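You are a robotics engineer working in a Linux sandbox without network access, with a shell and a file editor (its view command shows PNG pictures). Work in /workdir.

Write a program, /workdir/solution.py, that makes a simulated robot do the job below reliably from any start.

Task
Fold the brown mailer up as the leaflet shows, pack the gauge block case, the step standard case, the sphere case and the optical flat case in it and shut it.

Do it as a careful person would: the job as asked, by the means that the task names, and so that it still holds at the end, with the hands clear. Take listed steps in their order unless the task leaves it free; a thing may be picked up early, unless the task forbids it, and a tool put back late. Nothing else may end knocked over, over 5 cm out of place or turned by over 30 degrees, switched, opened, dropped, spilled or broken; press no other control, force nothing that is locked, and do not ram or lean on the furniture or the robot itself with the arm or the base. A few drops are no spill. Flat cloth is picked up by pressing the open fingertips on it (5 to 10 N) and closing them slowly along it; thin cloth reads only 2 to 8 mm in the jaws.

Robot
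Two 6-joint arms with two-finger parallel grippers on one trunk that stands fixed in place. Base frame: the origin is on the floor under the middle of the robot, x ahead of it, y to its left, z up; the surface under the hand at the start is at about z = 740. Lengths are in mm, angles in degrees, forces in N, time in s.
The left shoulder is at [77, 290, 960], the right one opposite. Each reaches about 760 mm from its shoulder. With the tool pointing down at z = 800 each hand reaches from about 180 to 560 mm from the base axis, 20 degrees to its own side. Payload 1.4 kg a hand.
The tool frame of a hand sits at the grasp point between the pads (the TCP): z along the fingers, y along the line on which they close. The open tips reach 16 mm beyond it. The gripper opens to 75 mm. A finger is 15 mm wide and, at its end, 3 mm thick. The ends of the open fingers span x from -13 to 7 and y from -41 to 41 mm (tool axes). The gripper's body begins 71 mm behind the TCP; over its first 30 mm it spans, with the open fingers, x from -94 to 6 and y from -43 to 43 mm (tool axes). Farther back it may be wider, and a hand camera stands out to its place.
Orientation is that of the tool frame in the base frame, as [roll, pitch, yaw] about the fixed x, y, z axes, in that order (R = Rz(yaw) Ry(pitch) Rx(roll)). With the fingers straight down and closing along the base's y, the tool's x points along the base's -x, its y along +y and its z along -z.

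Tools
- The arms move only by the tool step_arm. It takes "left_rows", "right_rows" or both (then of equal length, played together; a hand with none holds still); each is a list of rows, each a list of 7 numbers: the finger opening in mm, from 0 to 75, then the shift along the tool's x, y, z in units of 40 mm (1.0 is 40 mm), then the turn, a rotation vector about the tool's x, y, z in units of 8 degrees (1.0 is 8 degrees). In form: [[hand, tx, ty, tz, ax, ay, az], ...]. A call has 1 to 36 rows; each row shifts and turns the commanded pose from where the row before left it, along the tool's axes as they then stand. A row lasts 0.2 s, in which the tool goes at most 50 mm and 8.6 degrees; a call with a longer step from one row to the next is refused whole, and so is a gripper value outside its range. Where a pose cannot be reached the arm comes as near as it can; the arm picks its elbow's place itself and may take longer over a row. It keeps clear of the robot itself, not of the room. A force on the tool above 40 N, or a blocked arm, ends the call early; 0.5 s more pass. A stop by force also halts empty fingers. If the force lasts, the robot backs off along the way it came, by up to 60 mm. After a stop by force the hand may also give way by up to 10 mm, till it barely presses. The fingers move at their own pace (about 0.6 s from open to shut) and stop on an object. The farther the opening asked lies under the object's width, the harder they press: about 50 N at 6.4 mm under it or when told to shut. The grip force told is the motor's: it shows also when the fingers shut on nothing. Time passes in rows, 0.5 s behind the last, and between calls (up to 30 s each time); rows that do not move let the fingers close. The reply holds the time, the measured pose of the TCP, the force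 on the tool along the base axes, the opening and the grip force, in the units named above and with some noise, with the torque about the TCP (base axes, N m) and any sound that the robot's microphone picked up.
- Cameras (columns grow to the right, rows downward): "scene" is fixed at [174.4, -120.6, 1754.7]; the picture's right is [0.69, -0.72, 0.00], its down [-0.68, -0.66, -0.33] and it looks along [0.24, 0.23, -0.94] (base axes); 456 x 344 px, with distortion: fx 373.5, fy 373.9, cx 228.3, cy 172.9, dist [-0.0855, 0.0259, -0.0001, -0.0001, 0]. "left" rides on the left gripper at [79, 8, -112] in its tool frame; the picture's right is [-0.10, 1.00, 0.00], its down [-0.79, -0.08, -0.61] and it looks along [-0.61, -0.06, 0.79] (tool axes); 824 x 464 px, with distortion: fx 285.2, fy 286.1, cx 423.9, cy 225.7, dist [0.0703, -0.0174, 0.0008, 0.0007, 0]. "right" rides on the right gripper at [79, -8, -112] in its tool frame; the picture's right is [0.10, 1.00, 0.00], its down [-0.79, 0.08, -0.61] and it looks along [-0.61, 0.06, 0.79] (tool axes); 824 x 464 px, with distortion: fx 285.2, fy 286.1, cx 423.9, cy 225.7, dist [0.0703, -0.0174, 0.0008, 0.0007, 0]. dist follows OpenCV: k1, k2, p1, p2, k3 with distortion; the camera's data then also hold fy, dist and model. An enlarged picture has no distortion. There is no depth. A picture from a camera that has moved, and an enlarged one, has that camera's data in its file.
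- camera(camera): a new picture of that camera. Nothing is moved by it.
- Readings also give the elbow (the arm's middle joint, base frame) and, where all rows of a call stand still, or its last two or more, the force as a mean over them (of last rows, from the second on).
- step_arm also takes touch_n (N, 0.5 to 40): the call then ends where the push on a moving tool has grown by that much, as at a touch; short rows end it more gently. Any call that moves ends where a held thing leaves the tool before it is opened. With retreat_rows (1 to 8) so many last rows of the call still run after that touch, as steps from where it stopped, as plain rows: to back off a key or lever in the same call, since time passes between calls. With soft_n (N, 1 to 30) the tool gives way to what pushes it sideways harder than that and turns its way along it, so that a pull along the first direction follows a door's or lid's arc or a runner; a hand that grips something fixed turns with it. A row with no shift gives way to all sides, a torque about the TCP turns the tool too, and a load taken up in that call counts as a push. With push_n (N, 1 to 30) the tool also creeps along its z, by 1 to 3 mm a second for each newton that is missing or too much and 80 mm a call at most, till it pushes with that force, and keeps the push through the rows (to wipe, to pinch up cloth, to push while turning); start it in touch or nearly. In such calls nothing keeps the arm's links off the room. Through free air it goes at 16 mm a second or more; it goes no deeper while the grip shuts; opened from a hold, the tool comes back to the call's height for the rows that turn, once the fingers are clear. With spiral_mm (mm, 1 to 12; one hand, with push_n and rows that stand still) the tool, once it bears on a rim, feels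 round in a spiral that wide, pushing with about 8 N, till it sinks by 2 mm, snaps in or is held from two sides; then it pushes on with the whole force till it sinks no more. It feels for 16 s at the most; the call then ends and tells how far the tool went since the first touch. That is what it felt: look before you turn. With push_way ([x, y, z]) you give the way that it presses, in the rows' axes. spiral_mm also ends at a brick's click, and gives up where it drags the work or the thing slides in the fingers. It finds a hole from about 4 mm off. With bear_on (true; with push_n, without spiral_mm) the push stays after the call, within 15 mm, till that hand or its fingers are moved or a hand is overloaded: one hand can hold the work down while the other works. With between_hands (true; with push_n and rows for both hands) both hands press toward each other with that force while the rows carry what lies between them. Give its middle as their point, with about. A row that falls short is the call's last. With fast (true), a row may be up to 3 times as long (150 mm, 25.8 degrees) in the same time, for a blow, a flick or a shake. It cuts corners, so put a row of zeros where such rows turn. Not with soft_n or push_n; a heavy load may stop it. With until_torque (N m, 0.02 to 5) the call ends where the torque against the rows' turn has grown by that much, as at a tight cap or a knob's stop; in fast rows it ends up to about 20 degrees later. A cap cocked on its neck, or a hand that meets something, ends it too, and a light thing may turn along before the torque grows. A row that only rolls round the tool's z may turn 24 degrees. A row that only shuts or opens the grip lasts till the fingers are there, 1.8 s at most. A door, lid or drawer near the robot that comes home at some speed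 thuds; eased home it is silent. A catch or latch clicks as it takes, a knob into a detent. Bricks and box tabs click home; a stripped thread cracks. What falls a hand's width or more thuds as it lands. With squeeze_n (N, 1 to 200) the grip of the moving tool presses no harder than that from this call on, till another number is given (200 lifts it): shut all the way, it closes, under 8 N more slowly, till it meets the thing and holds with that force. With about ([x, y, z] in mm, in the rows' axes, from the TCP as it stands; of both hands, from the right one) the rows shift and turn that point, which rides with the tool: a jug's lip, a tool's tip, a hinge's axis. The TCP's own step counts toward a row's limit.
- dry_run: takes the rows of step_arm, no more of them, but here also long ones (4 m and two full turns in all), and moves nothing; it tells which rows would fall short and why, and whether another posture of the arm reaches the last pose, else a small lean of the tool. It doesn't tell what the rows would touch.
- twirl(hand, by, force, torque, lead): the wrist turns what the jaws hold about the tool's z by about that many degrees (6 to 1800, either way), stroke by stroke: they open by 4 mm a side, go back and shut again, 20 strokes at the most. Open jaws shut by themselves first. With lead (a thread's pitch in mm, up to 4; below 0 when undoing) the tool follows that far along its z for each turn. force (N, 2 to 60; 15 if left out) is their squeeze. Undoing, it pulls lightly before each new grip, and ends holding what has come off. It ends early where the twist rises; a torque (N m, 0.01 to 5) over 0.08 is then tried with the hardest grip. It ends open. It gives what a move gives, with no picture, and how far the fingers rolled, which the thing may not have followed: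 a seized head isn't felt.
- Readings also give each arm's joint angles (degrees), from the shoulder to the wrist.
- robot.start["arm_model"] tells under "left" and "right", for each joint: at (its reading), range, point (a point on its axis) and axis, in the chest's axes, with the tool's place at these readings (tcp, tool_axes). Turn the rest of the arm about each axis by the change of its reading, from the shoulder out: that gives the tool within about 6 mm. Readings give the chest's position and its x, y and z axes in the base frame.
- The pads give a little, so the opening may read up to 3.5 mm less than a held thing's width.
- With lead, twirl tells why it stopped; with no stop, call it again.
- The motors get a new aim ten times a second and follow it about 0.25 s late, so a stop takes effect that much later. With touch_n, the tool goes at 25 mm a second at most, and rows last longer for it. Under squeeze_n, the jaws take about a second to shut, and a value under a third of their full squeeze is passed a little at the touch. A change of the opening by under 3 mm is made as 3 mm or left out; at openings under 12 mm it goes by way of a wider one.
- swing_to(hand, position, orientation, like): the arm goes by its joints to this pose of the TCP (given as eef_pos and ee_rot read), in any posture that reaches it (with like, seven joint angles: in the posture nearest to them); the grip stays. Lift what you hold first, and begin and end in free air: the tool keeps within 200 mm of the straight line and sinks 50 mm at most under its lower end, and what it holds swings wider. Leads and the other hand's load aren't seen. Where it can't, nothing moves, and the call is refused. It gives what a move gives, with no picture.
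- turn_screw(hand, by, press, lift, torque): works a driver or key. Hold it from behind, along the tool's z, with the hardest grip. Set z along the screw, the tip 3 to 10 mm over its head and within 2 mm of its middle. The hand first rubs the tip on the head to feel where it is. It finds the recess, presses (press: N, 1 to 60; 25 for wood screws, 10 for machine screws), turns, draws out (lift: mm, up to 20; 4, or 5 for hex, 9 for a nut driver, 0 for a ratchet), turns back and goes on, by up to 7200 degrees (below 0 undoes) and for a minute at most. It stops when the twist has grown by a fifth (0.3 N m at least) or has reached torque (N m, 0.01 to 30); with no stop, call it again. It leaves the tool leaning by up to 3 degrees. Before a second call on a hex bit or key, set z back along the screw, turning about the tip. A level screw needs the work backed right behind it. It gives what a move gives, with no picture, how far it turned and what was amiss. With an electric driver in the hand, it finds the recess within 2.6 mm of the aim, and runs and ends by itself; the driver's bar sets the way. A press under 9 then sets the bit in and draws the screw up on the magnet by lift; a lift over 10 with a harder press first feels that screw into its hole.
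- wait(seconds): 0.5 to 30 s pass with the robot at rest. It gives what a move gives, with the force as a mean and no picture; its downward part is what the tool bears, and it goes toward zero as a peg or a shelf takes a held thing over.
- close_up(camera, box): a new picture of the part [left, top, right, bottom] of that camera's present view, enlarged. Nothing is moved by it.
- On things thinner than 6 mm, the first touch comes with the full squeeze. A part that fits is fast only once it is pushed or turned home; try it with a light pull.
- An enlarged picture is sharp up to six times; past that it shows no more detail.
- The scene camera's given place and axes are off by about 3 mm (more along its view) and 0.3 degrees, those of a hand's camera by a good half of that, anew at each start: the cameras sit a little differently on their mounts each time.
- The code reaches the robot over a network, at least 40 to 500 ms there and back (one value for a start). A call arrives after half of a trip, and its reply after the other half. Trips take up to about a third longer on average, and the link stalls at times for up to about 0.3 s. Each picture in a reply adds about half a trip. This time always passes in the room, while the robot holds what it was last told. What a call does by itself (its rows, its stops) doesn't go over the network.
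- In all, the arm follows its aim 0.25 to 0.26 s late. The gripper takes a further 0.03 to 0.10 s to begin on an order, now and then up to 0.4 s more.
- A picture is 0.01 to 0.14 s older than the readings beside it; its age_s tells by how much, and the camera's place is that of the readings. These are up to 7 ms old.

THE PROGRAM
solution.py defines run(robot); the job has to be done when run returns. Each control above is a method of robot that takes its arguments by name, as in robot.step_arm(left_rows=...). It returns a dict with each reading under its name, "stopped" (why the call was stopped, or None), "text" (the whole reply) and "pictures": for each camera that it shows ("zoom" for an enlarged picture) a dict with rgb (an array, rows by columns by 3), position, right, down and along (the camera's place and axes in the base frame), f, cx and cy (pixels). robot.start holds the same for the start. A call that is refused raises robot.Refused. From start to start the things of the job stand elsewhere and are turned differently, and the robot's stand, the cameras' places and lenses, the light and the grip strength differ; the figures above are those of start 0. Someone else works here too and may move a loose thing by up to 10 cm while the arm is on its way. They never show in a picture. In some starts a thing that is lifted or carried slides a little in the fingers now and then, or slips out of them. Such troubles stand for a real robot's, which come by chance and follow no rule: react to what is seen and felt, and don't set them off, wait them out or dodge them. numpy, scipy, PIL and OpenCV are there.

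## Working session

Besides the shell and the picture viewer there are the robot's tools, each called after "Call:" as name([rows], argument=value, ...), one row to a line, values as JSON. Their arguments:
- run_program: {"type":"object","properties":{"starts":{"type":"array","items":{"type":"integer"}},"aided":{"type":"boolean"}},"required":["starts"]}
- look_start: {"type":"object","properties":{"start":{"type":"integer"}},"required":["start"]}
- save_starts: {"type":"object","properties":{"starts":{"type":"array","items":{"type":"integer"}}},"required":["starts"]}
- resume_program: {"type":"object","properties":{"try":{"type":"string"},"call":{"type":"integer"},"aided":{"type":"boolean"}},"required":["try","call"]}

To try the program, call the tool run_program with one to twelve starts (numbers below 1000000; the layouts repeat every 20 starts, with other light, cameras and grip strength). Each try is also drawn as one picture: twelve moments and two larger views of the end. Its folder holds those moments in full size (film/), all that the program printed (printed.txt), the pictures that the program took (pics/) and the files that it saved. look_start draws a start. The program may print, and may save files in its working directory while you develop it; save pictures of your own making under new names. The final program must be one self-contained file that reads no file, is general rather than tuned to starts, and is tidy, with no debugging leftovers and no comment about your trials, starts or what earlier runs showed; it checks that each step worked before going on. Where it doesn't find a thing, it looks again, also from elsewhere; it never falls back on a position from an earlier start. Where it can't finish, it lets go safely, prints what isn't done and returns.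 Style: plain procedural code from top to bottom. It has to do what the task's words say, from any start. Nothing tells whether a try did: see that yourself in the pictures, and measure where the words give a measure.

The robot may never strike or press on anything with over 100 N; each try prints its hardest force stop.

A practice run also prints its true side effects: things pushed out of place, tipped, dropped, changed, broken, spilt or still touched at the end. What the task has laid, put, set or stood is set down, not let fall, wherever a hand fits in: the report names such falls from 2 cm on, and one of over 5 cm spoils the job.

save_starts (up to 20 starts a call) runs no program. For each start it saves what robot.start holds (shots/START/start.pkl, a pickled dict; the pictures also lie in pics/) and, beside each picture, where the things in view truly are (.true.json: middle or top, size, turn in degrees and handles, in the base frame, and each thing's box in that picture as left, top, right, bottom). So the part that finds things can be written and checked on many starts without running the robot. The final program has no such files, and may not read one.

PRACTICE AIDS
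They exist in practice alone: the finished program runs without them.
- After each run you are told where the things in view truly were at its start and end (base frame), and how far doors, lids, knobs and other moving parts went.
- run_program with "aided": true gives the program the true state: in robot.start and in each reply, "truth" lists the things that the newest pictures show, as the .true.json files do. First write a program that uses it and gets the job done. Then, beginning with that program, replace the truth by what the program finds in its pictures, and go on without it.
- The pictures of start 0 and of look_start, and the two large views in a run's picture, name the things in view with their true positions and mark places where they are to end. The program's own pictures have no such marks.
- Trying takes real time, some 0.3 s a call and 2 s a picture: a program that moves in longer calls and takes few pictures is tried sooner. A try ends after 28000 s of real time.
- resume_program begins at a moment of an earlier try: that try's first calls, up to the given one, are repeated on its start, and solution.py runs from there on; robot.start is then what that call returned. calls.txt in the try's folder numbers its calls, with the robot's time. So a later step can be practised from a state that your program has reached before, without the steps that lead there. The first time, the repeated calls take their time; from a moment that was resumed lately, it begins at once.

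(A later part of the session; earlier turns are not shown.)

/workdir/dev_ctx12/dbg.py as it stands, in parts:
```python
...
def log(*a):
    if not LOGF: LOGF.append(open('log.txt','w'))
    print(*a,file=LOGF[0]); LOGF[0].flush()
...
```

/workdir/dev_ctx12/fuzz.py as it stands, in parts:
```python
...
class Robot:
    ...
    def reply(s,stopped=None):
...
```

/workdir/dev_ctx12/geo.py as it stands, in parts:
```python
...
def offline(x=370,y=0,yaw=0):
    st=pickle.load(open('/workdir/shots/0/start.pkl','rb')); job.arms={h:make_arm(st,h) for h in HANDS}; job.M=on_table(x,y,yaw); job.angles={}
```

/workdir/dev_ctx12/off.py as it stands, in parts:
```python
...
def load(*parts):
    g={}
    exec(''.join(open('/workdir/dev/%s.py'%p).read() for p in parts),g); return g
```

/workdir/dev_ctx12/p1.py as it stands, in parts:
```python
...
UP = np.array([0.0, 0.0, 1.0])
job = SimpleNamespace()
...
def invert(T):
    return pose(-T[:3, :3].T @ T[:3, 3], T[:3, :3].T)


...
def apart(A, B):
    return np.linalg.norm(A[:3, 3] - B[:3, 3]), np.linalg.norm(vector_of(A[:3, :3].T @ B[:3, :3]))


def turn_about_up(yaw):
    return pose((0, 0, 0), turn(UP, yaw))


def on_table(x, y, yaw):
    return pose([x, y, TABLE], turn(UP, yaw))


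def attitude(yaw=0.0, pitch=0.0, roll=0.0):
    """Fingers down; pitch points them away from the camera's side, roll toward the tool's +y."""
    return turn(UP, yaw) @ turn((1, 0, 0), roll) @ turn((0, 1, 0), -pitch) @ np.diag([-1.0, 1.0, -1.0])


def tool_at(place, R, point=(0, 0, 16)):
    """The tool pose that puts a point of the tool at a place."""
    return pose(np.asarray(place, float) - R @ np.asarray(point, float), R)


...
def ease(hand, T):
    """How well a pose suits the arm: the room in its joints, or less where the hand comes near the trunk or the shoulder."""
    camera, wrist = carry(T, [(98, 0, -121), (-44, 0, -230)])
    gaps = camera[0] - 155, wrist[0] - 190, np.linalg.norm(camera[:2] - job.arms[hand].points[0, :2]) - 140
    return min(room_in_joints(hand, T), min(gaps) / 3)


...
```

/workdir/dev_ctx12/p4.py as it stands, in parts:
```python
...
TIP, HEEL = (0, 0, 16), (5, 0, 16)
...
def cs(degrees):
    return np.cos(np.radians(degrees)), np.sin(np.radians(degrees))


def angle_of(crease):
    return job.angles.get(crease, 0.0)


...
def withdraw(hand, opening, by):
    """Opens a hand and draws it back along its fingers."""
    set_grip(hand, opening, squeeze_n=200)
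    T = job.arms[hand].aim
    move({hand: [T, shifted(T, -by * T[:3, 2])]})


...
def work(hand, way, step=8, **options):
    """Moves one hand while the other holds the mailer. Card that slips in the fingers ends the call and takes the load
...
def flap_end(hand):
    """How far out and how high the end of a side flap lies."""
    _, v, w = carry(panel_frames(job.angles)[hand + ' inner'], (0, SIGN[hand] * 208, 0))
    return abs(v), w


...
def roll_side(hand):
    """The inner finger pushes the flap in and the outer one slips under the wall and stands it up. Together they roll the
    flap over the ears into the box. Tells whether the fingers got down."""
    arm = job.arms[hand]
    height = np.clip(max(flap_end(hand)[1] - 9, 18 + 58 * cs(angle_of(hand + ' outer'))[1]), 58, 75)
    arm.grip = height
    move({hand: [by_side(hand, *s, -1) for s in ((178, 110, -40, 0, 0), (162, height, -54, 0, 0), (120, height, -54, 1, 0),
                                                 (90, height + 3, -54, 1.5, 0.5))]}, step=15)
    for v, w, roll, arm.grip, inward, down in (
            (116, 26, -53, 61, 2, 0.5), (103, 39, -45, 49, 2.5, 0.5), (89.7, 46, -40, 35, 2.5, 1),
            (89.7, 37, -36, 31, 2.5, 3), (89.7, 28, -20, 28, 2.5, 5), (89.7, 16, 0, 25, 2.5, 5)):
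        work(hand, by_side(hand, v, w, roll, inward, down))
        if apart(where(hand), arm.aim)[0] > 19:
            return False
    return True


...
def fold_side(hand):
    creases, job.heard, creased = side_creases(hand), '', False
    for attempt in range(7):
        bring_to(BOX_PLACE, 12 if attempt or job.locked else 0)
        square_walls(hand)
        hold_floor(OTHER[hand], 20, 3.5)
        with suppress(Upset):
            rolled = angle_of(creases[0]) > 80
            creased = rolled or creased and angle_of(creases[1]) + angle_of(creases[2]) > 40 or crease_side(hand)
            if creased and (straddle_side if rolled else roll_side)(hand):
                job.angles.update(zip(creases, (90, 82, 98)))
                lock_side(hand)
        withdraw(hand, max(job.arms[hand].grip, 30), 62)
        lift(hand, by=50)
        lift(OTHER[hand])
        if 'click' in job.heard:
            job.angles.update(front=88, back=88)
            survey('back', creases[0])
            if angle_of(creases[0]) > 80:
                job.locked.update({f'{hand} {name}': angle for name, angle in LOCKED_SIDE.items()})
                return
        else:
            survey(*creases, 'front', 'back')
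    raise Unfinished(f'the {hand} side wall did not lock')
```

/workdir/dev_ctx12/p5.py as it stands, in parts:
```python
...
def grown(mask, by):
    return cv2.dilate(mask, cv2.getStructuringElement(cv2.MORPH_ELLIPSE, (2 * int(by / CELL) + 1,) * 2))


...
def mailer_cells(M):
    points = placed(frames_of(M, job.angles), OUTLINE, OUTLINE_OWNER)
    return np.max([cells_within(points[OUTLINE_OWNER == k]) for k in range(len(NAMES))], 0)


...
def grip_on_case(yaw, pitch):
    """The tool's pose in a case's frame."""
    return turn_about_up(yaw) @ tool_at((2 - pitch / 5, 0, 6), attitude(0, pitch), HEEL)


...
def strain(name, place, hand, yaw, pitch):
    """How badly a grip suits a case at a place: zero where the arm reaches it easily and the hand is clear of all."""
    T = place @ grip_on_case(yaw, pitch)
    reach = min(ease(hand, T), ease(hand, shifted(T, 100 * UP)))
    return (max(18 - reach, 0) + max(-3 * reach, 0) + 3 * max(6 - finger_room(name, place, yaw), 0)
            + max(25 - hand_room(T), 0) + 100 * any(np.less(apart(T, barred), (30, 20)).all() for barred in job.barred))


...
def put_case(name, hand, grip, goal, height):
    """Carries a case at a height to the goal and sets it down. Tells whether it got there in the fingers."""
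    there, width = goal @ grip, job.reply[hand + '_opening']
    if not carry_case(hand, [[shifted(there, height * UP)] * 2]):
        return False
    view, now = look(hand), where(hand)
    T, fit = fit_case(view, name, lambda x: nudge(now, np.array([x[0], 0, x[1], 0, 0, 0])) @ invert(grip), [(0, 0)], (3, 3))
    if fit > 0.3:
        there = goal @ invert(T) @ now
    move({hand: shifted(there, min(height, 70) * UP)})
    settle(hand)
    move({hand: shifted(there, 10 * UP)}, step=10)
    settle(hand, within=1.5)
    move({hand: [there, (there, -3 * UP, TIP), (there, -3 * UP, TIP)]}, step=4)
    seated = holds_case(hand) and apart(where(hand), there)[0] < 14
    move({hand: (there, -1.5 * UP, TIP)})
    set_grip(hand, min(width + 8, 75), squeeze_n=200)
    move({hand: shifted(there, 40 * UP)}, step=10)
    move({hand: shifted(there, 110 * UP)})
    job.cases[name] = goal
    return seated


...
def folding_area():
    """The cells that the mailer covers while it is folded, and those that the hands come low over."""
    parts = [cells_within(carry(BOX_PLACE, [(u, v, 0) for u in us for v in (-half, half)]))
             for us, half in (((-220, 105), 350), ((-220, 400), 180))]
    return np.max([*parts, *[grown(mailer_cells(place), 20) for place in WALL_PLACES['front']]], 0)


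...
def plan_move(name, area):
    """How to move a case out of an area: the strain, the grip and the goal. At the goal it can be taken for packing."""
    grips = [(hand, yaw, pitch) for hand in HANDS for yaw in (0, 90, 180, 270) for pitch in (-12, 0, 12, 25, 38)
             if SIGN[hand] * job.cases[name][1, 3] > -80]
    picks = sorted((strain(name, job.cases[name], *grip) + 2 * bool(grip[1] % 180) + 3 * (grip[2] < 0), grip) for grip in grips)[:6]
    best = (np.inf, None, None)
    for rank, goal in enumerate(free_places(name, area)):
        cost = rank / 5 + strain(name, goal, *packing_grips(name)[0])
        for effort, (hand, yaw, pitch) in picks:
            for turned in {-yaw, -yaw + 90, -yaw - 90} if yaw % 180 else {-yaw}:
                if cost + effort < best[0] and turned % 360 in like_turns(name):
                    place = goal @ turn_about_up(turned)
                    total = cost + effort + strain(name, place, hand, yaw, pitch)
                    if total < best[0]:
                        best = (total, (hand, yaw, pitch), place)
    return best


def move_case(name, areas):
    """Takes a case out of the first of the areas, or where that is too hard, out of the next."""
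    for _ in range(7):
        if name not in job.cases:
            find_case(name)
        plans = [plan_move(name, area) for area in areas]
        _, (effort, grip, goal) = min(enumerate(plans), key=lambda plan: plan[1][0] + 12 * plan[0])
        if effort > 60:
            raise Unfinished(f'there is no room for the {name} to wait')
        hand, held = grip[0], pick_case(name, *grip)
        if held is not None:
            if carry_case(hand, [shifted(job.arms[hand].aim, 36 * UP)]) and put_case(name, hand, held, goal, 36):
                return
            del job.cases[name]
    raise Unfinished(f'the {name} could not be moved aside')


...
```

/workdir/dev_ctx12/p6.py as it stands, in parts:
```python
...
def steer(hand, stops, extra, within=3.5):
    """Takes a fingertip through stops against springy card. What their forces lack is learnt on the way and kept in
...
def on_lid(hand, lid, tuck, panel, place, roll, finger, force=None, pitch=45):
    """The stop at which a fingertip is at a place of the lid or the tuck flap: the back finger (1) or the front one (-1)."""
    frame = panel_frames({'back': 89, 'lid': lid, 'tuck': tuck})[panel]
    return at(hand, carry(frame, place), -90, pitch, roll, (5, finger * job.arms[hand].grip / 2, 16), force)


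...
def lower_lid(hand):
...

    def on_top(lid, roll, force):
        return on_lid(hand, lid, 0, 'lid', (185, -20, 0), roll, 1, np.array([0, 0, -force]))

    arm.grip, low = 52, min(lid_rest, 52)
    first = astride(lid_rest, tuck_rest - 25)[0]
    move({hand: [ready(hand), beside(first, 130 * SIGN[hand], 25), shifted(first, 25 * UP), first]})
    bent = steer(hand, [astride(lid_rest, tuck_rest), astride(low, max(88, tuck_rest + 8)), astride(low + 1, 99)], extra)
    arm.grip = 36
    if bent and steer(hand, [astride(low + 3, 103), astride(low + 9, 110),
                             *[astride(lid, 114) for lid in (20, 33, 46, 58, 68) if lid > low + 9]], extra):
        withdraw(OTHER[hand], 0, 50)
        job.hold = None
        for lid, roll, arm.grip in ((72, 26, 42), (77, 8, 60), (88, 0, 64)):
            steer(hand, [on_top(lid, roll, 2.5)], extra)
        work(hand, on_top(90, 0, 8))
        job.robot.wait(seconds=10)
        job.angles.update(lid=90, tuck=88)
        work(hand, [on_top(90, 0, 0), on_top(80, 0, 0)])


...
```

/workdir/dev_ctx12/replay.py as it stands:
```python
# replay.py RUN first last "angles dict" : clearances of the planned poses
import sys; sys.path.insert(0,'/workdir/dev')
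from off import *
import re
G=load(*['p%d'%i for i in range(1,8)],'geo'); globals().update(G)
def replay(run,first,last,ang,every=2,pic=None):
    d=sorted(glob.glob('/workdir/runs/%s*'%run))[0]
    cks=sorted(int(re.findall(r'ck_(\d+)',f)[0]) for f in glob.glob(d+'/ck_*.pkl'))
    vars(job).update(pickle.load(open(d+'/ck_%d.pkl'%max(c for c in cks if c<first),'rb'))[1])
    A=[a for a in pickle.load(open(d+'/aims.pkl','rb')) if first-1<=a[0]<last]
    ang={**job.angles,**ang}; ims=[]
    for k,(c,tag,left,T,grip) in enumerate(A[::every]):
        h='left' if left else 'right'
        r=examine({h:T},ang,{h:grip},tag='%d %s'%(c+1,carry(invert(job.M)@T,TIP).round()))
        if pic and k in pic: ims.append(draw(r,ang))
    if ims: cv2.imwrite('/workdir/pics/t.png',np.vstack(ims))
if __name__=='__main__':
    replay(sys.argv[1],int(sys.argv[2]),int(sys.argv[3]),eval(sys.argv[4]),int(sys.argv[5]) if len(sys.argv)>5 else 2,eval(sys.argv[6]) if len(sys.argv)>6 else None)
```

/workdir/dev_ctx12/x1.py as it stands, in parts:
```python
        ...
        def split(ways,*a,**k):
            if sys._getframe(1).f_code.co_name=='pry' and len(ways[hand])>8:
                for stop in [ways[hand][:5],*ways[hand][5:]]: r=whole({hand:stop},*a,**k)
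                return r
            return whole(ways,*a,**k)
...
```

```bash
cd /workdir && for s in 31 37 35; do echo "--- $s"; awk '/===== 14/{p=1} p' runs/087_start$s/log.txt | sed -E 's/ (ga|op|sp|st)\([^)]*\)//g; s/ g[0-9]+ / /; s/the commanded.*//' | cut -c1-130 | grep -v "hold_rim\|genexpr\|GLANCE\|survey\|withdraw\|lift" | head -48; done
```

```text
--- 31
===== 14 shutting the lid call 754
#764 lower_lid l(63,-21,198) e(1,-1,6) F(-1,1,-0) o51.6 Rinn=95
#765 lower_lid l(29,-19,176) e(2,1,-3) F(2,-1,1) o51.6 lid=0 tuck=73
#766 lower_lid l(29,-18,165) e(5,2,-2) F(-2,1,-2) o51.9 tuck=85
#767 lower_lid l(25,-19,164) e(1,1,-4) F(-4,3,-2) o51.9 tuck=98
#768 lower_lid l(23,-20,163) e(-2,-0,-5) F(-0,1,-1) o51.9 
#769 lower_lid l(21,-20,148) e(-2,0,-13) F(-5,2,-2) o51.9 Rtop=85 tuck=93
#770 lower_lid l(23,-25,163) e(1,-5,3) F(3,-1,-1) o51.6 lid=2
#771 lower_lid l(23,-22,164) e(1,-2,3) F(-2,-0,-0) o51.9 tuck=98
#772 lower_lid l(29,-24,174) e(9,-4,17) F(3,-0,-2) o36.0 lid=6 tuck=107
#773 lower_lid l(15,-16,153) e(-5,4,-4) F(4,-2,-1) o35.7 tuck=109
#774 lower_lid l(17,-17,154) e(-2,3,-2) F(-0,0,-1) o35.7 lid=3
#775 lower_lid l(11,-16,145) e(-0,4,-4) F(-1,-1,-2) o35.7 lid=7 tuck=119
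#776 lower_lid l(12,-17,146) e(1,3,-3) F(3,-2,-1) o36.0 lid=6
#777 lower_lid l(12,-18,146) e(1,2,-3) F(3,-3,0) o36.0 
#778 lower_lid l(2,-18,138) e(6,2,1) F(1,-2,-1) o36.0 lid=11 tuck=121
#779 lower_lid l(1,-18,138) e(5,2,1) F(-1,-2,-1) o36.0 
#780 lower_lid l(1,-18,138) e(4,2,1) F(-3,-2,-2) o36.2 Rtop=86
#781 lower_lid l(-12,-19,125) e(8,1,3) F(-2,-2,-2) o36.0 lid=20 tuck=123
#782 lower_lid l(-13,-20,125) e(7,0,3) F(-2,-2,-2) o36.0 
#783 lower_lid l(-13,-20,124) e(6,0,2) F(-2,-1,-3) o36.2 lid=22
#784 lower_lid l(-26,-20,108) e(6,-0,4) F(-2,-1,-2) o36.2 lid=35
#785 lower_lid l(-27,-20,107) e(5,-0,3) F(-2,-1,-3) o36.2 
#786 lower_lid l(-28,-20,106) e(4,0,2) F(-1,-0,-3) o36.2 lid=37 tuck=121
#787 lower_lid l(-37,-20,87) e(2,-0,2) F(-1,1,-1) o36.2 lid=50 Rinn=94
#788 lower_lid l(-41,-20,69) e(1,-0,2) F(-1,1,-2) o36.0 lid=62 tuck=120
#791 lower_lid l(-35,-20,68) e(-22,0,-17) F(-0,-0,-3) o42.9 M(401,-15,1,-3) lid=83 tuck=96
#792 lower_lid l(-26,-20,73) e(-13,-0,-12) F(1,-0,2) o42.6 lid=78 tuck=99
#793 lower_lid l(-14,-25,86) e(-1,-5,1) F(0,0,0) o42.6 M(405,-15,1,-2) lid=67 tuck=104
#794 lower_lid l(-5,-25,90) e(11,-5,11) F(1,0,-0) o59.7 lid=60 tuck=85
#795 lower_lid l(-15,-20,79) e(1,0,0) F(1,-0,-2) o59.7 lid=72
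#796 lower_lid l(-15,-22,71) e(3,-2,6) F(-1,-1,-4) o63.8 lid=80 tuck=77
#797 lower_lid l(-17,-21,69) e(1,-1,4) F(-2,-0,-3) o63.8 lid=81 tuck=73
#798 lower_lid l(-17,-21,68) e(1,-1,4) F(0,-0,-4) o63.8 
#799 lower_lid l(-17,-21,65) e(1,-1,3) F(0,-2,-10) o63.5 front=91 lid=85 tuck=60
#801 lower_lid l(-12,-23,81) e(4,-3,6) F(2,-1,-0) o63.8 lid=70 tuck=68
#807 FIT (410.8,-12.1,-1.6) true(405,-15,-2) dis 0.000 lid=52~0 tuck=71~0 Rwin=99~4[93] Lwin=95~4[90] back=93~0 front=91~3 0.8s
#815 squeeze_corner l(-10,-18,175) e(0,2,-1) F(1,-2,0) o75.1 
#816 squeeze_corner l(-8,-19,118) e(1,1,2) F(1,-0,-0) o75.1 tuck=73
#817 squeeze_corner l(6,-20,100) e(-3,0,-1) F(2,-1,0) o69.9 lid=56 tuck=96
#818 squeeze_corner l(14,-20,89) e(-6,-0,-2) F(2,-1,-1) o58.0 lid=59 tuck=113
#819 squeeze_corner l(23,-21,85) e(-9,-1,-2) F(3,-1,-1) o45.2 back=89 lid=64 Rtop=88 tuck=131
#820 squeeze_corner l(36,-22,94) e(-6,-2,6) F(3,-1,-3) o30.4 back=88 lid=56 Rinn=92 tuck=151
#822 squeeze_corner l(27,-22,88) e(2,-2,2) F(-1,0,-0) o49.9 back=90 lid=52 tuck=131
#823 squeeze_corner l(12,-21,95) e(1,-1,1) F(-1,1,0) o65.8 lid=50 tuck=101
#824 squeeze_corner l(2,-21,108) e(2,-1,2) F(1,0,-0) o74.8 tuck=91
#830 FIT (411.0,-11.7,-1.7) true(405,-15,-2) dis 0.000 lid=49~0 tuck=92~0 Rwin=99~4[93] Lwin=95~4[90] back=92~0 front=90~0 0.6s
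#837 lower_lid l(0,-19,135) e(2,1,1) F(-0,-1,-1) o51.6 
--- 37
===== 14 shutting the lid call 721
#731 lower_lid l(61,-18,197) e(-2,2,5) F(-0,-0,-0) o52.1 
#732 lower_lid l(28,-17,180) e(-0,3,1) F(0,-0,-0) o52.1 M(416,-5,1,0) lid=0
#733 lower_lid l(31,-19,170) e(6,1,3) F(2,-2,-2) o52.1 lid=6 Rinn=92 Rtop=88 tuck=70
#734 lower_lid l(26,-20,169) e(2,0,2) F(-2,1,-3) o52.1 lid=7 tuck=74
#735 lower_lid l(24,-22,167) e(1,-2,6) F(2,-1,-3) o52.1 lid=9 tuck=77
#736 lower_lid l(22,-21,166) e(-0,-1,6) F(1,-0,-5) o52.1 
#737 lower_lid l(21,-20,164) e(-2,0,4) F(4,-1,-4) o52.1 lid=12
#738 lower_lid l(25,-17,152) e(6,3,-5) F(-1,1,-2) o35.9 lid=16 tuck=66
#739 lower_lid l(26,-17,151) e(6,3,-6) F(-2,-0,-2) o35.9 
#740 lower_lid l(24,-17,150) e(5,3,-7) F(-0,-1,-1) o35.9 
#741 lower_lid l(8,-17,143) e(-3,3,-6) F(-2,-1,-2) o35.9 lid=28
#742 lower_lid l(9,-18,143) e(-2,2,-6) F(-1,-2,-1) o35.9 
#743 lower_lid l(11,-19,144) e(-0,1,-5) F(-0,-2,-1) o35.9 lid=26
#744 lower_lid l(0,-20,138) e(4,0,0) F(-2,-1,-1) o35.9 lid=34
#745 lower_lid l(-3,-20,136) e(1,-0,-2) F(-2,-2,-1) o35.9 lid=36
#746 lower_lid l(-15,-22,126) e(4,-2,4) F(-2,-1,-2) o35.9 lid=45
#747 lower_lid l(-17,-22,124) e(3,-2,2) F(-3,0,-0) o35.9 
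#748 lower_lid l(-19,-22,123) e(1,-2,1) F(-1,-1,-1) o35.9 lid=48
#749 lower_lid l(-31,-21,106) e(1,-1,2) F(-2,1,-1) o35.9 lid=61
#750 lower_lid l(-39,-21,88) e(-0,-1,3) F(-1,1,-1) o35.9 lid=73
#751 lower_lid l(-39,-21,88) e(-0,-1,3) F(-1,-0,-1) o35.9 
#752 lower_lid l(-42,-21,71) e(-0,-1,3) F(-0,1,-2) o35.9 lid=83
#755 lower_lid l(-43,-19,68) e(-29,1,-17) F(1,-1,-2) o42.2 M(414,-6,1,-1) front=91 lid=85 tuck=56
#756 lower_lid l(-24,-23,81) e(-10,-3,-4) F(1,-1,-0) o42.2 M(422,-5,1,3) lid=75 tuck=66
#757 lower_lid l(-14,-24,90) e(-1,-4,6) F(-0,1,0) o42.2 M(430,-4,1,6) lid=70 tuck=70
#758 lower_lid l(-4,-21,88) e(11,-1,9) F(0,0,-1) o60.0 lid=68 tuck=66
#759 lower_lid l(-16,-17,78) e(-0,3,-1) F(0,-1,-2) o60.0 lid=78
#760 lower_lid l(-17,-17,67) e(1,3,2) F(2,-2,-3) o64.0 lid=85 tuck=59
#761 lower_lid l(-18,-18,67) e(0,2,3) F(0,-1,-4) o64.0 
#762 lower_lid l(-18,-19,66) e(-0,1,4) F(-0,-1,-9) o64.0 tuck=52
#764 lower_lid l(-15,-21,81) e(2,-1,6) F(-2,0,-1) o64.0 lid=76
#770 FIT (427.9,1.4,5.8) true(431,-5,6) dis 0.000 lid=52~0 tuck=55~1[53] Rwin=98~4[92] Lwin=101~4[96] back=93~0 front=88~2 0.8s
#778 squeeze_corner l(-13,-20,193) e(2,-0,4) F(0,-1,1) o75.0 
#779 squeeze_corner l(-14,-19,135) e(1,1,6) F(-1,0,-1) o75.0 tuck=57
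#780 squeeze_corner l(0,-19,100) e(-9,1,-2) F(2,-1,-0) o70.1 lid=62 tuck=89
#781 squeeze_corner l(7,-20,87) e(-12,0,-4) F(3,-1,-2) o58.1 lid=65 tuck=107
#782 squeeze_corner l(16,-19,84) e(-15,1,-3) F(5,-3,-1) o42.9 back=88 lid=69 tuck=130
STOPPED 783 stopped in row 3 (left hand): the held thing left the tool; 
#783 squeeze_corner l(-4,-27,89) e(0,0,0) F(1,1,-1) o28.5 M(437,-7,1,5) lid=58 Rwin=95 tuck=147
#784 squeeze_corner r(-15,-82,59) e(4,-2,-2) F(-2,-1,-13) o0.0 Rwin=92
#785 squeeze_corner l(0,-26,87) e(-11,-2,9) F(7,-3,-5) o28.5 back=86 lid=61
#787 squeeze_corner l(-4,-24,78) e(2,0,3) F(1,-1,-1) o50.0 back=89 lid=58 tuck=129
#788 squeeze_corner l(-18,-23,83) e(2,1,0) F(-1,1,-0) o65.9 lid=53 tuck=101
#789 squeeze_corner l(-27,-23,96) e(4,1,0) F(-0,1,0) o75.0 lid=52 tuck=88
#797 FIT (434.3,-0.4,4.3) true(438,-7,4) dis 0.000 lid=47~0 tuck=90~0[88] Rwin=98~4[92] Lwin=101~4[96] back=91~0 front=90~0 0.6s
#805 lower_lid l(-29,-22,130) e(1,2,0) F(1,-0,-0) o51.7 
#806 lower_lid l(-45,-18,103) e(1,2,-2) F(1,-1,-1) o51.9 lid=51 tuck=98
--- 35
===== 14 shutting the lid call 656
#666 lower_lid l(62,-20,191) e(1,0,1) F(-1,1,-0) o51.9 
#667 lower_lid l(30,-18,173) e(3,2,-4) F(2,-0,0) o51.9 lid=2
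#668 lower_lid l(28,-19,174) e(1,1,-3) F(0,-1,-0) o51.9 
#669 lower_lid l(26,-20,169) e(1,-0,2) F(2,-1,-2) o52.3 tuck=81
#670 lower_lid l(24,-22,165) e(1,-2,4) F(-1,-0,-3) o52.3 lid=4 tuck=92
#671 lower_lid l(22,-21,163) e(-0,-1,3) F(2,-1,-3) o52.3 tuck=95
#672 lower_lid l(20,-22,160) e(-0,-2,3) F(-1,2,-4) o36.3 lid=6 tuck=104
#673 lower_lid l(11,-21,153) e(-0,-1,4) F(-1,-0,-5) o36.3 lid=11 tuck=112
#674 lower_lid l(10,-21,151) e(-1,-1,2) F(-1,1,-4) o36.3 tuck=114
#675 lower_lid l(1,-18,132) e(5,2,-5) F(-1,0,-2) o36.3 Rtop=81 tuck=130
#676 lower_lid l(-0,-19,132) e(3,1,-5) F(1,1,-3) o36.3 
#677 lower_lid l(-1,-20,132) e(3,0,-5) F(-1,0,-2) o36.3 
#678 lower_lid l(-10,-20,120) e(10,0,-2) F(-1,1,-3) o36.3 M(417,-17,1,1) lid=17 tuck=133
#679 lower_lid l(-13,-19,119) e(7,1,-3) F(-2,0,-2) o35.9 lid=20
#680 lower_lid l(-14,-20,119) e(6,0,-3) F(-3,-0,-0) o36.3 tuck=131
STOPPED 681 stopped in row 4 (left hand): the held thing left the tool; 
#681 lower_lid l(-4,-23,115) e(0,0,0) F(-0,-1,-2) o35.9 lid=29 tuck=134
#682 lower_lid r(-24,-81,59) e(-4,1,-2) F(0,-2,-15) o0.0 Rinn=96 Rtop=83
#683 lower_lid l(-30,-21,104) e(2,-1,0) F(-5,3,-0) o36.3 M(414,-18,1,2) lid=35 Rtop=84 tuck=128
STOPPED 684 stopped in row 4 (left hand): the held thing left the tool; 
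#684 lower_lid l(-18,-24,105) e(0,0,0) F(1,-0,-1) o35.9 lid=40 Rinn=95 Rwin=93
#685 lower_lid r(-24,-81,59) e(-4,1,-3) F(1,-3,-13) o0.0 Rwin=90
#686 lower_lid l(-36,-22,91) e(3,-2,6) F(-1,0,-3) o36.3 lid=44 tuck=126
#687 lower_lid l(-38,-22,89) e(1,-2,5) F(-1,0,-3) o36.3 lid=46
#688 lower_lid l(-40,-21,88) e(-1,-1,3) F(1,0,-4) o36.3 lid=47 tuck=124
STOPPED 689 stopped in row 1 (left hand): the held thing left the tool; 
#689 lower_lid l(-29,-26,93) e(0,0,0) F(-0,0,-1) o35.9 M(416,-18,1,3) lid=54 Rwin=95 tuck=121
#690 lower_lid r(-24,-81,59) e(-4,1,-3) F(-1,-3,-13) o0.0 Rwin=93
#691 lower_lid l(-45,-22,68) e(-2,-2,0) F(3,-1,-5) o36.3 lid=62 tuck=118
#694 lower_lid l(-41,-9,61) e(-27,11,-24) F(-0,0,-1) o42.1 M(412,-14,1,1) lid=88 tuck=91
#695 lower_lid l(-24,-14,73) e(-10,6,-11) F(0,-0,1) o42.1 g0
#696 lower_lid l(-9,-27,96) e(5,-7,11) F(0,-0,0) o42.1 back=91 M(414,-14,1,1)
#697 lower_lid l(-15,-17,76) e(0,3,-3) F(0,-1,-1) o60.1 
#698 lower_lid l(-16,-21,80) e(-0,-1,1) F(-1,0,1) o60.1 
#699 lower_lid l(-17,-20,65) e(1,0,0) F(0,-0,0) o64.0 
#700 lower_lid l(-20,-17,58) e(-3,3,-4) F(-1,0,-8) o64.0 lid=91 tuck=88
#702 lower_lid l(-21,-16,70) e(-4,4,-5) F(-1,1,-0) o64.0 
#710 FIT (411.9,-6.6,1.6) true(414,-14,1) dis 0.000 lid=89~3 tuck=88~2 Rwin=96~4[90] Lwin=95~4[89] back=93~0 front=90~0 0.8s
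LABEL 0.6
```

```bash
cd /workdir && for s in 31:837 37:805 29:781 ; do echo "--- $s"; awk "/^#${s#*:} /{p=1} p" runs/087_start${s%:*}/log.txt | sed -E 's/ (ga|op|sp|st)\([^)]*\)//g; s/ g[0-9]+ / /; s/the commanded.*//' | cut -c1-130 | grep -v "hold_rim\|genexpr\|GLANCE\|survey\|withdraw\|lift" | head -32; done
```

```text
--- 31:837
#837 lower_lid l(0,-19,135) e(2,1,1) F(-0,-1,-1) o51.6 
#838 lower_lid l(-43,-19,102) e(4,1,1) F(2,-1,-0) o51.6 tuck=97
#839 lower_lid l(-43,-19,102) e(4,1,1) F(2,-2,-0) o51.6 
#840 lower_lid l(-44,-19,101) e(3,1,0) F(2,-1,-0) o51.6 
#841 lower_lid l(-44,-20,97) e(-1,0,-2) F(2,0,-1) o51.6 lid=53 Rtop=89 tuck=98
#842 lower_lid l(-44,-20,96) e(-0,-0,-1) F(1,-0,0) o51.6 tuck=100
#843 lower_lid l(-41,-21,94) e(2,-1,1) F(-1,2,-1) o35.7 lid=55 tuck=107
#844 lower_lid l(-43,-20,80) e(-0,0,-1) F(1,-0,-0) o35.7 lid=62 tuck=109
#845 lower_lid l(-42,-20,67) e(-0,0,-1) F(2,-0,-1) o35.7 lid=69 tuck=112
#848 lower_lid l(-21,-19,77) e(-7,1,-7) F(0,-1,-0) o41.8 lid=76 tuck=101
#849 lower_lid l(-20,-19,78) e(-6,1,-7) F(-0,0,0) o41.8 
#850 lower_lid l(-14,-22,83) e(-0,-2,-1) F(-1,0,1) o41.8 lid=73 tuck=102
#851 lower_lid l(-13,-20,80) e(3,-0,2) F(1,-0,0) o59.7 
#852 lower_lid l(-10,-25,73) e(8,-5,9) F(1,-0,-2) o63.8 lid=77 tuck=100
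#853 lower_lid l(-16,-22,68) e(2,-2,3) F(-1,1,-2) o63.8 lid=83 tuck=97
#854 lower_lid l(-16,-22,68) e(2,-2,3) F(-2,1,-2) o63.8 
#855 lower_lid l(-20,-17,58) e(-2,3,-5) F(1,-1,-8) o63.5 M(404,-13,1,-2) front=89 lid=91 tuck=93
#857 lower_lid l(-16,-20,76) e(0,-0,2) F(1,-1,0) o63.8 lid=78 tuck=99
#863 FIT (410.1,-8.8,-1.7) true(404,-13,-2) dis 0.000 lid=77~0 tuck=94~0 Rwin=99~4[93] Lwin=95~4[90] back=93~0 front=90~0 0.6s
#864 press_lid l(-2,16,102) e(0,-0,2) F(-1,0,-1) o0.0 
#865 press_lid l(-31,3,57) e(-1,3,-1) F(1,-0,-13) o0.0 lid=91 tuck=91
#870 FIT (409.7,-8.2,-1.7) true(404,-13,-2) dis 0.000 lid=91~2 tuck=87~2 Rwin=99~4[93] Lwin=95~4[90] back=93~0 front=90~0 0.7s
LABEL 2.4
#871 press_lid l(-30,-0,103) e(0,-0,3) F(-2,2,0) o0.0 
#872 press_lid l(-33,3,57) e(-3,3,-1) F(1,-1,-12) o0.0 
#877 FIT (409.8,-8.4,-1.7) true(404,-13,-2) dis 0.000 lid=88~3 tuck=89~2 Rwin=99~4[93] Lwin=95~4[90] back=93~0 front=90~0 0.6s
LABEL 2.2
--- 37:805
#805 lower_lid l(-29,-22,130) e(1,2,0) F(1,-0,-0) o51.7 
#806 lower_lid l(-45,-18,103) e(1,2,-2) F(1,-1,-1) o51.9 lid=51 tuck=98
#807 lower_lid l(-41,-18,101) e(1,2,-2) F(2,-1,-1) o51.9 tuck=107
#808 lower_lid l(-39,-18,100) e(3,2,-0) F(1,-0,-1) o51.9 tuck=112
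#809 lower_lid l(-40,-19,99) e(2,1,-1) F(1,-1,-1) o51.9 
#810 lower_lid l(-40,-20,95) e(2,-0,-2) F(0,-0,-1) o35.9 lid=54 tuck=117
#811 lower_lid l(-41,-19,85) e(1,1,0) F(2,-0,-2) o35.9 lid=60 tuck=118
#812 lower_lid l(-42,-19,70) e(0,1,2) F(1,-1,-2) o35.9 lid=68 tuck=120
#815 lower_lid l(-21,-23,82) e(-8,-3,-2) F(0,1,-0) o42.0 lid=73 tuck=102
#816 lower_lid l(-20,-21,82) e(-6,-1,-2) F(1,-1,-0) o42.0 
#817 lower_lid l(-17,-20,83) e(-4,0,-2) F(0,1,-0) o42.0 
#818 lower_lid l(-12,-21,81) e(4,-1,2) F(1,-1,-1) o59.9 
#819 lower_lid l(-12,-22,81) e(3,-2,2) F(-0,-0,-1) o59.9 
#820 lower_lid l(-13,-22,80) e(2,-2,1) F(-1,1,-1) o59.9 
#821 lower_lid l(-18,-20,65) e(-0,0,-0) F(2,-1,-2) o63.8 lid=87 tuck=92
#822 lower_lid l(-20,-20,60) e(-2,0,-3) F(-1,1,-6) o64.0 lid=91 tuck=90
#824 lower_lid l(-18,-21,73) e(-1,-1,-1) F(0,-1,1) o63.8 
#830 FIT (437.9,0.5,5.1) true(442,-7,5) dis 0.000 lid=90~1 tuck=87~1 Rwin=98~4[92] Lwin=101~4[96] back=93~0 front=90~0 0.7s
LABEL 0.4
--- 29:781
#781 FIT (415.5,-8.3,-3.5) true(422,-17,-4) dis 0.001 lid=-5~1 tuck=70~0[70] Rwin=97~1[91] Lwin=99~1[93] back=93~0 front=90~0 0.7s
===== 14 shutting the lid call 781
#789 lower_lid l(58,-22,189) e(-3,-2,-2) F(-1,0,0) o52.2 
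#790 lower_lid l(27,-20,175) e(0,0,-2) F(-0,-1,-1) o52.2 lid=3
#791 lower_lid l(27,-18,165) e(3,2,-3) F(-3,-0,-4) o52.2 tuck=79
#792 lower_lid l(25,-21,166) e(0,-1,-2) F(2,-1,-1) o52.2 tuck=96
#793 lower_lid l(23,-22,164) e(-0,-2,4) F(1,-0,-3) o52.2 tuck=99
#794 lower_lid l(20,-21,159) e(-3,-1,-1) F(3,0,-2) o52.2 tuck=103
#795 lower_lid l(21,-21,159) e(1,-1,2) F(3,-1,-1) o36.5 lid=5 tuck=113
#796 lower_lid l(15,-21,153) e(3,-1,4) F(1,-0,-2) o36.5 lid=7 tuck=118
#797 lower_lid l(13,-20,151) e(2,-0,2) F(-1,0,-1) o36.5 
#798 lower_lid l(4,-19,134) e(8,1,-4) F(-0,0,-4) o35.8 tuck=132
#799 lower_lid l(2,-19,134) e(6,1,-4) F(-2,1,-3) o36.2 
#800 lower_lid l(2,-19,133) e(5,1,-4) F(-1,1,-2) o36.2 lid=9
#801 lower_lid l(-14,-19,121) e(6,1,-1) F(-4,1,-2) o36.2 lid=22 tuck=131
#802 lower_lid l(-14,-19,120) e(5,1,-2) F(-4,-0,-2) o36.5 
#803 lower_lid l(-14,-19,120) e(5,1,-2) F(-3,0,-1) o36.5 
#804 lower_lid l(-26,-19,104) e(6,1,0) F(-3,1,-3) o36.2 lid=35
#805 lower_lid l(-26,-19,104) e(6,1,0) F(-2,-1,-2) o36.5 
#806 lower_lid l(-26,-19,104) e(6,1,0) F(-3,0,-1) o36.5 
#807 lower_lid l(-33,-20,88) e(6,0,3) F(-2,0,-1) o36.2 lid=47
#808 lower_lid l(-33,-19,87) e(6,1,3) F(-2,-0,-1) o36.2 
#809 lower_lid l(-33,-20,87) e(6,0,2) F(-2,0,-2) o36.5 
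#810 lower_lid l(-37,-20,72) e(5,0,4) F(-2,-0,-1) o36.2 lid=57
#811 lower_lid l(-37,-20,71) e(5,0,3) F(-0,0,-2) o36.5 
#812 lower_lid l(-37,-20,71) e(5,0,3) F(-1,0,-3) o36.5 
#815 lower_lid l(-27,-22,76) e(-14,-2,-9) F(-1,-0,-4) o43.2 M(410,-19,1,-6) lid=77 tuck=104
#816 lower_lid l(-27,-22,75) e(-14,-2,-9) F(1,-3,-6) o43.2 
#817 lower_lid l(-24,-20,76) e(-11,0,-9) F(1,0,-1) o43.2 M(412,-19,1,-5)
#818 lower_lid l(-9,-19,81) e(6,1,3) F(0,-0,-1) o60.2 M(415,-20,1,-4) lid=69
#819 lower_lid l(-11,-21,82) e(5,-1,3) F(-1,-0,-1) o60.2 
#820 lower_lid l(-12,-21,82) e(4,-1,3) F(0,-0,-1) o60.2 
```

```bash
cd /workdir && cat > /tmp/d.py <<'E'
import re,glob
# first call of the on-top phase and what follows, in all recent runs
for d in sorted(glob.glob('runs/082_*')+glob.glob('runs/08[457]_*')):
    lid=tuck=None; out=[]; on=False; L=open(d+'/log.txt').read().split('===== 14')
    if len(L)<2: continue
    prev=None
    for l in L[1].splitlines():
        m=re.search(r' lid=(-?\d+)(?!\d*~)',l); 
        if m and 'FIT' not in l: lid=int(m[1])
        m=re.search(r' tuck=(-?\d+)(?!\d*~)',l)
        if m and 'FIT' not in l: tuck=int(m[1])
        m=re.search(r'lower_lid l\(.*?\) e\((.*?)\).* o([\d.]+)',l)
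        if m:
            o=float(m[2])
            if not on and 40<o<45: on=True; out.append('| %s >'%(prev,))
            if on: out.append('%d/%d'%(lid,tuck or 0))
            prev='%s/%s'%(lid,tuck)
        if 'FIT' in l: on=False
    print(d[5:],' '.join(out))
E
python3 /tmp/d.py
```

```text
082_start1 | 64/125 > 76/103 76/103 76/103 76/101 76/101 76/101 86/94 91/88 91/88
082_start14 | 62/124 > 80/98 80/98 80/98 80/98 80/98 80/98 80/98 80/98 84/95 84/95 | 83/63 > 83/63 83/63 77/66 68/68 75/68 77/68 82/68 82/68 82/68 82/68 74/68
082_start18 | 64/115 > 84/95 84/95 84/95 84/95 84/95 84/95 86/93 86/93
082_start19 | 63/120 > 85/94 79/98 64/104 64/104 72/102 86/93 86/93 86/93 91/88 91/88
082_start20 | 59/132 > 75/106 75/106 75/106 81/98 81/98 77/100 77/100 86/94 91/88 91/88
082_start22 | 64/122 > 90/89 90/89 90/89 90/89 90/89 90/89 90/89 90/89
082_start25 | 58/125 > 88/91 88/91 88/91 88/91 88/91 91/88 91/88
082_start6 | 59/124 > 82/96 82/96 82/96 82/96 82/96 82/96 82/96 82/96 82/96 84/95 84/95
082_start7 | 66/116 > 83/96 83/96 83/96 83/96 83/96 83/96 91/88 91/88
084_start14 | 66/118 > 74/101 74/101 71/103 65/103 71/103 78/100 87/93 91/93 91/91
085_start14 | 61/124 > 75/101 75/101 75/101 75/101 75/101 75/101 75/101 79/98 86/93 91/88 91/88
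087_start12 | 64/122 > 76/100 76/100 76/100 70/102 70/102 86/93 91/88 91/88
087_start28 | 63/118 > 89/91 89/91 89/91 89/91 89/91 89/91 91/88 91/88
087_start29 | 57/131 > 77/104 77/104 77/104 69/104 69/104 69/104 80/98 86/94 91/88 91/88
087_start30 | 59/126 > 76/100 76/100 76/102 66/104 66/104 66/104 84/95 91/88 91/88
087_start31 | 62/120 > 83/96 78/99 67/104 60/85 72/85 80/77 81/73 81/73 85/60 70/68 | 69/112 > 76/101 76/101 73/102 73/102 77/100 83/97 83/97 91/93 78/99
087_start33 | 63/118 > 88/92 88/92 88/92 88/92 88/92 91/88 91/88
087_start35 | 62/118 > 88/91 88/91 88/91 88/91 88/91 88/91 91/88 91/88
087_start36 | 60/123 > 82/97 77/100 70/103 70/103 70/103 70/103 81/97 81/97 83/96 91/88 91/88
087_start37 | 83/66 > 85/56 75/66 70/70 68/66 78/66 85/59 85/59 85/52 76/52 | 68/120 > 73/102 73/102 73/102 73/102 73/102 73/102 87/92 91/90 91/90
087_start44 | 59/127 > 76/101 76/101 76/101 65/104 65/104 65/104 81/97 81/97 81/97 81/97 78/100
```

```bash
cd /workdir && cat > /tmp/e.py <<'E'
import re,glob
for d in sorted(glob.glob('runs/078_*')+glob.glob('runs/082_*')+glob.glob('runs/087_*')):
    A={}; prev=''; out=[]; step=0
    for l in open(d+'/log.txt'):
        if l.startswith('====='): step=int(l.split()[1])
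        if step not in (6,7) or 'FIT' in l: continue
        s='R' if step==6 else 'L'
        before=tuple(A.get(s+k,0) for k in ('out','top','inn'))
        for k,v in re.findall(r' ([RL](?:out|top|inn))=(-?\d+)',l): A[k]=int(v)
        now=tuple(A.get(s+k,0) for k in ('out','top','inn'))
        m=re.match(r'#\d+ (\w+)',l)
        if 'HEARD' in l: out.append('CLICK\n'+' '*10)
        if not m: continue
        f=m[1]
        if f=='pry': pk=now
        if prev=='pry' and f=='catch_side': out.append('pry%d'%pk[2])
        if f=='roll_side' and prev!=f: out.append('%s:%d/%d/%d>%d/%d/%d'%(s,*before,*now)); n=0
        elif f=='roll_side':
            n+=1
            if n in(2,4): out.append('>%d/%d/%d'%now)
        if f=='lock_side' and prev!=f: out.append('lock %d/%d/%d'%before)
        if f=='straddle_side' and prev!=f: out.append('straddle')
        if f=='withdraw' and prev!=f and prev!='lock_side': out.append('[abort '+prev+']')
        prev=f
    if out: print(d[5:8]+d[14:].rjust(3)+'   ',' '.join(out).rstrip())
E
python3 /tmp/e.py
```

```text
078 10    pry38 R:7/56/3>61/72/5 >73/75/8 >90/71/16 lock 90/70/91 CLICK
           pry19 L:0/60/2>58/80/3 >70/87/5 >90/98/5 lock 90/99/60 CLICK
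078 11    pry45 [abort catch_side] R:5/58/3>59/74/6 >71/78/8 >91/71/13 lock 88/68/94 CLICK
           pry19 L:0/61/2>59/80/3 >73/85/5 >90/96/5 lock 90/100/59 CLICK
078 13    pry37 R:0/63/3>54/82/7 >70/82/9 >91/78/19 lock 91/80/82 CLICK
           pry16 L:0/61/2>58/82/3 >73/85/3 >90/97/3 lock 90/100/59 CLICK
078 15    pry2 R:2/61/5>60/78/5 >75/82/7 >90/80/11 lock 90/86/76 CLICK
           pry23 L:9/56/2>62/72/2 >74/78/5 >90/84/5 lock 90/100/59 CLICK
078 16    pry0 [abort catch_side] pry11 R:4/58/2>59/77/2 >72/83/4 >91/77/13 lock 91/82/81 CLICK
           pry36 L:1/62/6>50/80/7 >69/79/9 >90/90/8 lock 90/100/59 CLICK
078 17    pry36 R:0/60/4>60/78/7 >72/84/9 >91/79/22 lock 91/76/87 CLICK
           pry17 L:1/61/2>61/81/3 >72/85/5 >90/96/5 lock 90/99/60 CLICK
078  7    pry0 [abort catch_side] pry12 R:0/64/2>54/84/2 >71/86/4 >91/80/10 lock 91/79/83 CLICK
           pry16 L:3/60/2>56/82/4 >71/83/4 >90/91/4 lock 90/100/59
078  8    pry0 [abort catch_side] pry12 R:2/60/2>60/80/3 >75/83/4 >91/80/16 lock 89/86/76 CLICK
           pry34 L:0/60/7>54/81/10 >72/81/12 >90/92/11 lock 90/99/60 CLICK
082  1    pry2 R:0/65/4>55/84/4 >74/82/6 >90/80/14 lock 90/88/74 CLICK
           pry0 [abort catch_side] pry14 L:1/61/2>59/80/3 >73/86/5 >90/99/5 lock 90/99/59 CLICK
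082 14    pry33 R:1/63/2>55/81/4 >72/82/6 >91/80/21 lock 90/86/76 CLICK
           pry34 L:2/60/2>61/78/5 >73/83/7 >90/96/7 lock 90/100/59 CLICK
082 18    pry42 R:2/60/5>59/77/9 >74/79/11 >90/78/24 lock 90/85/77 CLICK
           pry0 L:1/61/2>56/81/4 >74/83/4 >90/93/4 lock 90/100/59 CLICK
082 19    pry42 R:2/59/3>58/77/6 >71/79/9 >91/75/24 lock 91/68/94 CLICK
           pry17 L:0/64/2>55/84/2 >75/82/5 >90/97/4 lock 90/100/59 CLICK
082 20    pry31 R:0/62/2>55/81/4 >72/83/6 >90/83/21 lock 90/86/75 CLICK
           pry26 L:0/61/2>58/82/4 >72/88/6 >90/99/7 lock 89/93/69 CLICK
082 22    pry41 R:0/63/3>54/80/6 >71/82/8 >91/78/20 lock 89/84/80 CLICK
           pry16 L:0/61/2>58/80/3 >75/82/3 >90/98/10 lock 90/100/59 CLICK
082 25    pry0 R:2/60/2>58/79/4 >73/82/4 >90/80/18 lock 90/86/76 CLICK
           pry31 L:0/62/5>51/83/8 >69/83/10 >90/91/8 lock 90/100/59 CLICK
082  6    pry2 R:2/60/4>61/78/6 >77/81/7 >91/79/18 lock 91/79/83 CLICK
           pry30 L:0/64/5>51/84/8 >70/84/9 >90/94/8 lock 90/100/59 CLICK
082  7    pry2 R:2/60/4>59/79/5 >74/81/5 >90/80/16 lock 90/88/75 CLICK
           pry0 [abort catch_side] pry12 L:0/64/2>52/85/3 >72/84/3 >90/96/3 lock 90/100/59 CLICK
087 12    pry32 R:2/63/1>56/82/4 >71/84/6 >91/82/25 lock 91/88/71 CLICK
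           pry35 L:0/64/2>54/83/5 >72/82/7 >90/91/5 lock 90/100/58 CLICK
087 28    pry48 R:2/63/2>55/80/7 >72/81/10 >91/79/21 lock 91/84/78 CLICK
           pry17 L:4/58/2>59/76/3 >72/81/5 >89/89/5 lock 89/100/59 CLICK
087 29    pry2 R:1/63/3>56/82/5 >73/84/5 >91/80/27 lock 89/90/70 CLICK
           pry17 L:0/62/2>56/83/4 >73/84/4 >90/96/10 lock 90/100/59 CLICK
087 30    pry39 R:0/60/3>60/79/6 >74/81/8 >90/80/25 lock 90/80/83 CLICK
           pry15 L:3/58/2>58/75/2 >72/80/4 >90/87/4 lock 90/100/59 CLICK
087 31    pry45 R:3/60/7>61/77/10 >75/78/12 >91/78/25 lock 90/80/83 CLICK
           pry32 L:0/62/5>49/82/9 >71/78/10 >89/88/10 lock 89/100/59 CLICK
087 33    pry30 R:1/64/2>57/82/4 >74/82/6 >91/79/21 lock 91/77/85 CLICK
           pry15 L:7/57/2>60/72/2 >74/75/4 >90/83/2 lock 90/100/58 CLICK
087 34    pry48 [abort catch_side] R:6/55/7>55/72/12 >68/76/15 >90/71/20 lock 92/64/94 straddle lock 90/72/106 CLICK
           pry71 [abort catch_side] L:0/101/22>23/60/26 >48/-5/85 >39/14/87 [abort roll_side]
087 35    pry46 R:3/59/5>57/75/8 >74/76/11 >89/76/22 lock 89/83/79 CLICK
           pry15 L:2/63/2>56/81/2 >72/81/4 >89/90/4 lock 89/99/59 CLICK
087 36    pry54 [abort catch_side] R:2/63/2>56/80/8 >73/79/10 >90/78/25 lock 89/80/82 CLICK
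           pry22 L:3/59/1>58/77/4 >72/81/6 >89/96/6 lock 89/100/59 CLICK
087 37    pry30 R:0/65/3>56/84/5 >71/87/6 >91/80/14 lock 90/80/82 CLICK
           pry22 L:3/60/2>65/78/2 >73/83/5 >90/93/5 lock 90/100/59 CLICK
087 44    pry34 [abort catch_side] R:2/62/5>54/81/7 >69/83/9 >90/79/17 lock 90/75/87 CLICK
           pry24 L:2/61/2>58/78/4 >73/84/6 >90/93/6 lock 90/100/59 CLICK
```

```bash
cd /workdir && python3 - <<'E'
import re
def sub(f,a,b):
    s=open(f).read(); assert s.count(a)==1,(f,a,s.count(a)); open(f,'w').write(s.replace(a,b))
sub('dev/p5.py','''    """The tool's pose in a case's frame."""
    return turn_about_up(yaw) @ tool_at((2 - pitch / 5, 0, 6), attitude(0, pitch), HEEL)''',
'''    """The tool's pose in a case's frame. The flattest grip is for a far case, and takes it by its near end."""
    return turn_about_up(yaw) @ tool_at((2 - pitch / 5 - 9 * (pitch > 42), 0, 6), attitude(0, pitch), HEEL)''')
sub('dev/p5.py','for pitch in (-12, 0, 12, 25, 38)\n','for pitch in (-12, 0, 12, 25, 38, 45)\n')
sub('dev/p5.py','''    picks = sorted((strain(name, job.cases[name], *grip) + 2 * bool(grip[1] % 180) + 3 * (grip[2] < 0), grip) for grip in grips)[:6]''',
'''    picks = sorted((strain(name, job.cases[name], *grip) + 2 * bool(grip[1] % 180) + {-12: 3, 45: 15}.get(grip[2], 0), grip)
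                   for grip in grips)[:6]''')
sub('dev/p5.py','if effort > 60:','if effort > 95:')
sub('dev/p5.py','''    if fit > 0.3:
        there =''','''    if fit > 0.5 or fit > 0.3 and apart(T, now @ invert(grip))[0] < 10:
        there =''')
sub('dev/p4.py','withdraw(hand, max(job.arms[hand].grip, 30), 62)',"withdraw(hand, np.clip(job.reply[hand + '_opening'] + 17, 30, 75), 62)")
sub('dev/p4.py','''    height = np.clip(max(flap_end(hand)[1] - 9, 18 + 58 * cs(angle_of(hand + ' outer'))[1]), 58, 75)''',
'''    below_end = flap_end(hand)[1] - 8 - angle_of(hand + ' inner') / 5
    height = np.clip(max(below_end, 18 + 58 * cs(angle_of(hand + ' outer'))[1]), 58, 75)''')
sub('dev/p6.py','''    def on_top(lid, roll, force):
        return on_lid(hand, lid, 0, 'lid', (185, -20, 0), roll, 1, np.array([0, 0, -force]))
''','''    def on_top(lid, roll, force, more=0):
        return on_lid(hand, lid, 0, 'lid', (185, -20, 0), roll, 1, more - force * UP)
''')
sub('dev/p6.py','''        job.hold = None
        for lid, roll, arm.grip in ((72, 26, 42), (77, 8, 60), (88, 0, 64)):
            steer(hand, [on_top(lid, roll, 2.5)], extra)
        work(hand, on_top(90, 0, 8))
''','''        job.hold, arm.grip = None, 42
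        work(hand, [on_top(73, 26, 2.5, np.minimum(extra, 0) * (0.7, 0, 1))] * 2, 12)
        for lid, roll, force, arm.grip in ((81, 8, 4, 60), (88, 0, 5, 64), (90, 0, 9, 64)):
            work(hand, [on_top(lid, roll, force)] * 2, 12)
''')
E
grep -n "^UP\|^HEEL\|^TIP\|UP =" dev/p1.py; grep -n "def at" -A14 dev/p4.py; cat > /tmp/s4.py <<'E'
import sys,time; sys.path.insert(0,'/workdir/dev')
from replay import *
offline(); vars(job).update(pickle.load(open('runs/087_start3/ck_180.pkl','rb'))[1])
name='gauge block case'
area = folding_area() | grown(mailer_cells(job.M), 10)
for place in ((751,431,85),(730,422,82),(664,394,74)):
 job.cases[name]=on_table(*place); t=time.time()
 e,g,goal=plan_move(name,area); print(place,e,g,goal[:2,3],time.time()-t, ease(g[0],job.cases[name]@grip_on_case(*g[1:])),ease(g[0],goal@grip_on_case(*g[1:])))
E
python3 /tmp/s4.py
```

```text
19:UP = np.array([0.0, 0.0, 1.0])
19:def at(hand, place, yaw=0, pitch=0, roll=0, point=TIP, force=None):
20-    """A stop in the mailer's frame. It is told as for the left hand, and mirrored for the right one."""
21-    s = SIGN[hand]
22-    mirror = np.array([1.0, s, 1.0])
23-    T = job.M @ tool_at(place * mirror, attitude(s * yaw, pitch, s * roll), point * mirror)
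24-    return T if force is None else (T, job.M[:3, :3] @ (force * mirror), point * mirror)
25-
26-
27-def shifted(T, by):
28-    return pose(T[:3, 3] + by, T[:3, :3])
29-
30-
31-def ready(hand):
32-    return at(hand, (-40, 200, 130), -70, 20)
33-
(751, 431, 85) 81.44036852284219 ('left', 270, 45) [540. 215.] 8.664765119552612 -4.684836454439459 25.382897272431222
(730, 422, 82) 26.196566773381235 ('left', 270, 45) [540. 215.] 8.671170473098755 28.55587974852999 25.382897272431222
(664, 394, 74) 2.438389018215659 ('left', 270, 38) [540. 215.] 4.630553245544434 48.205535834794524 30.723978636243203
```

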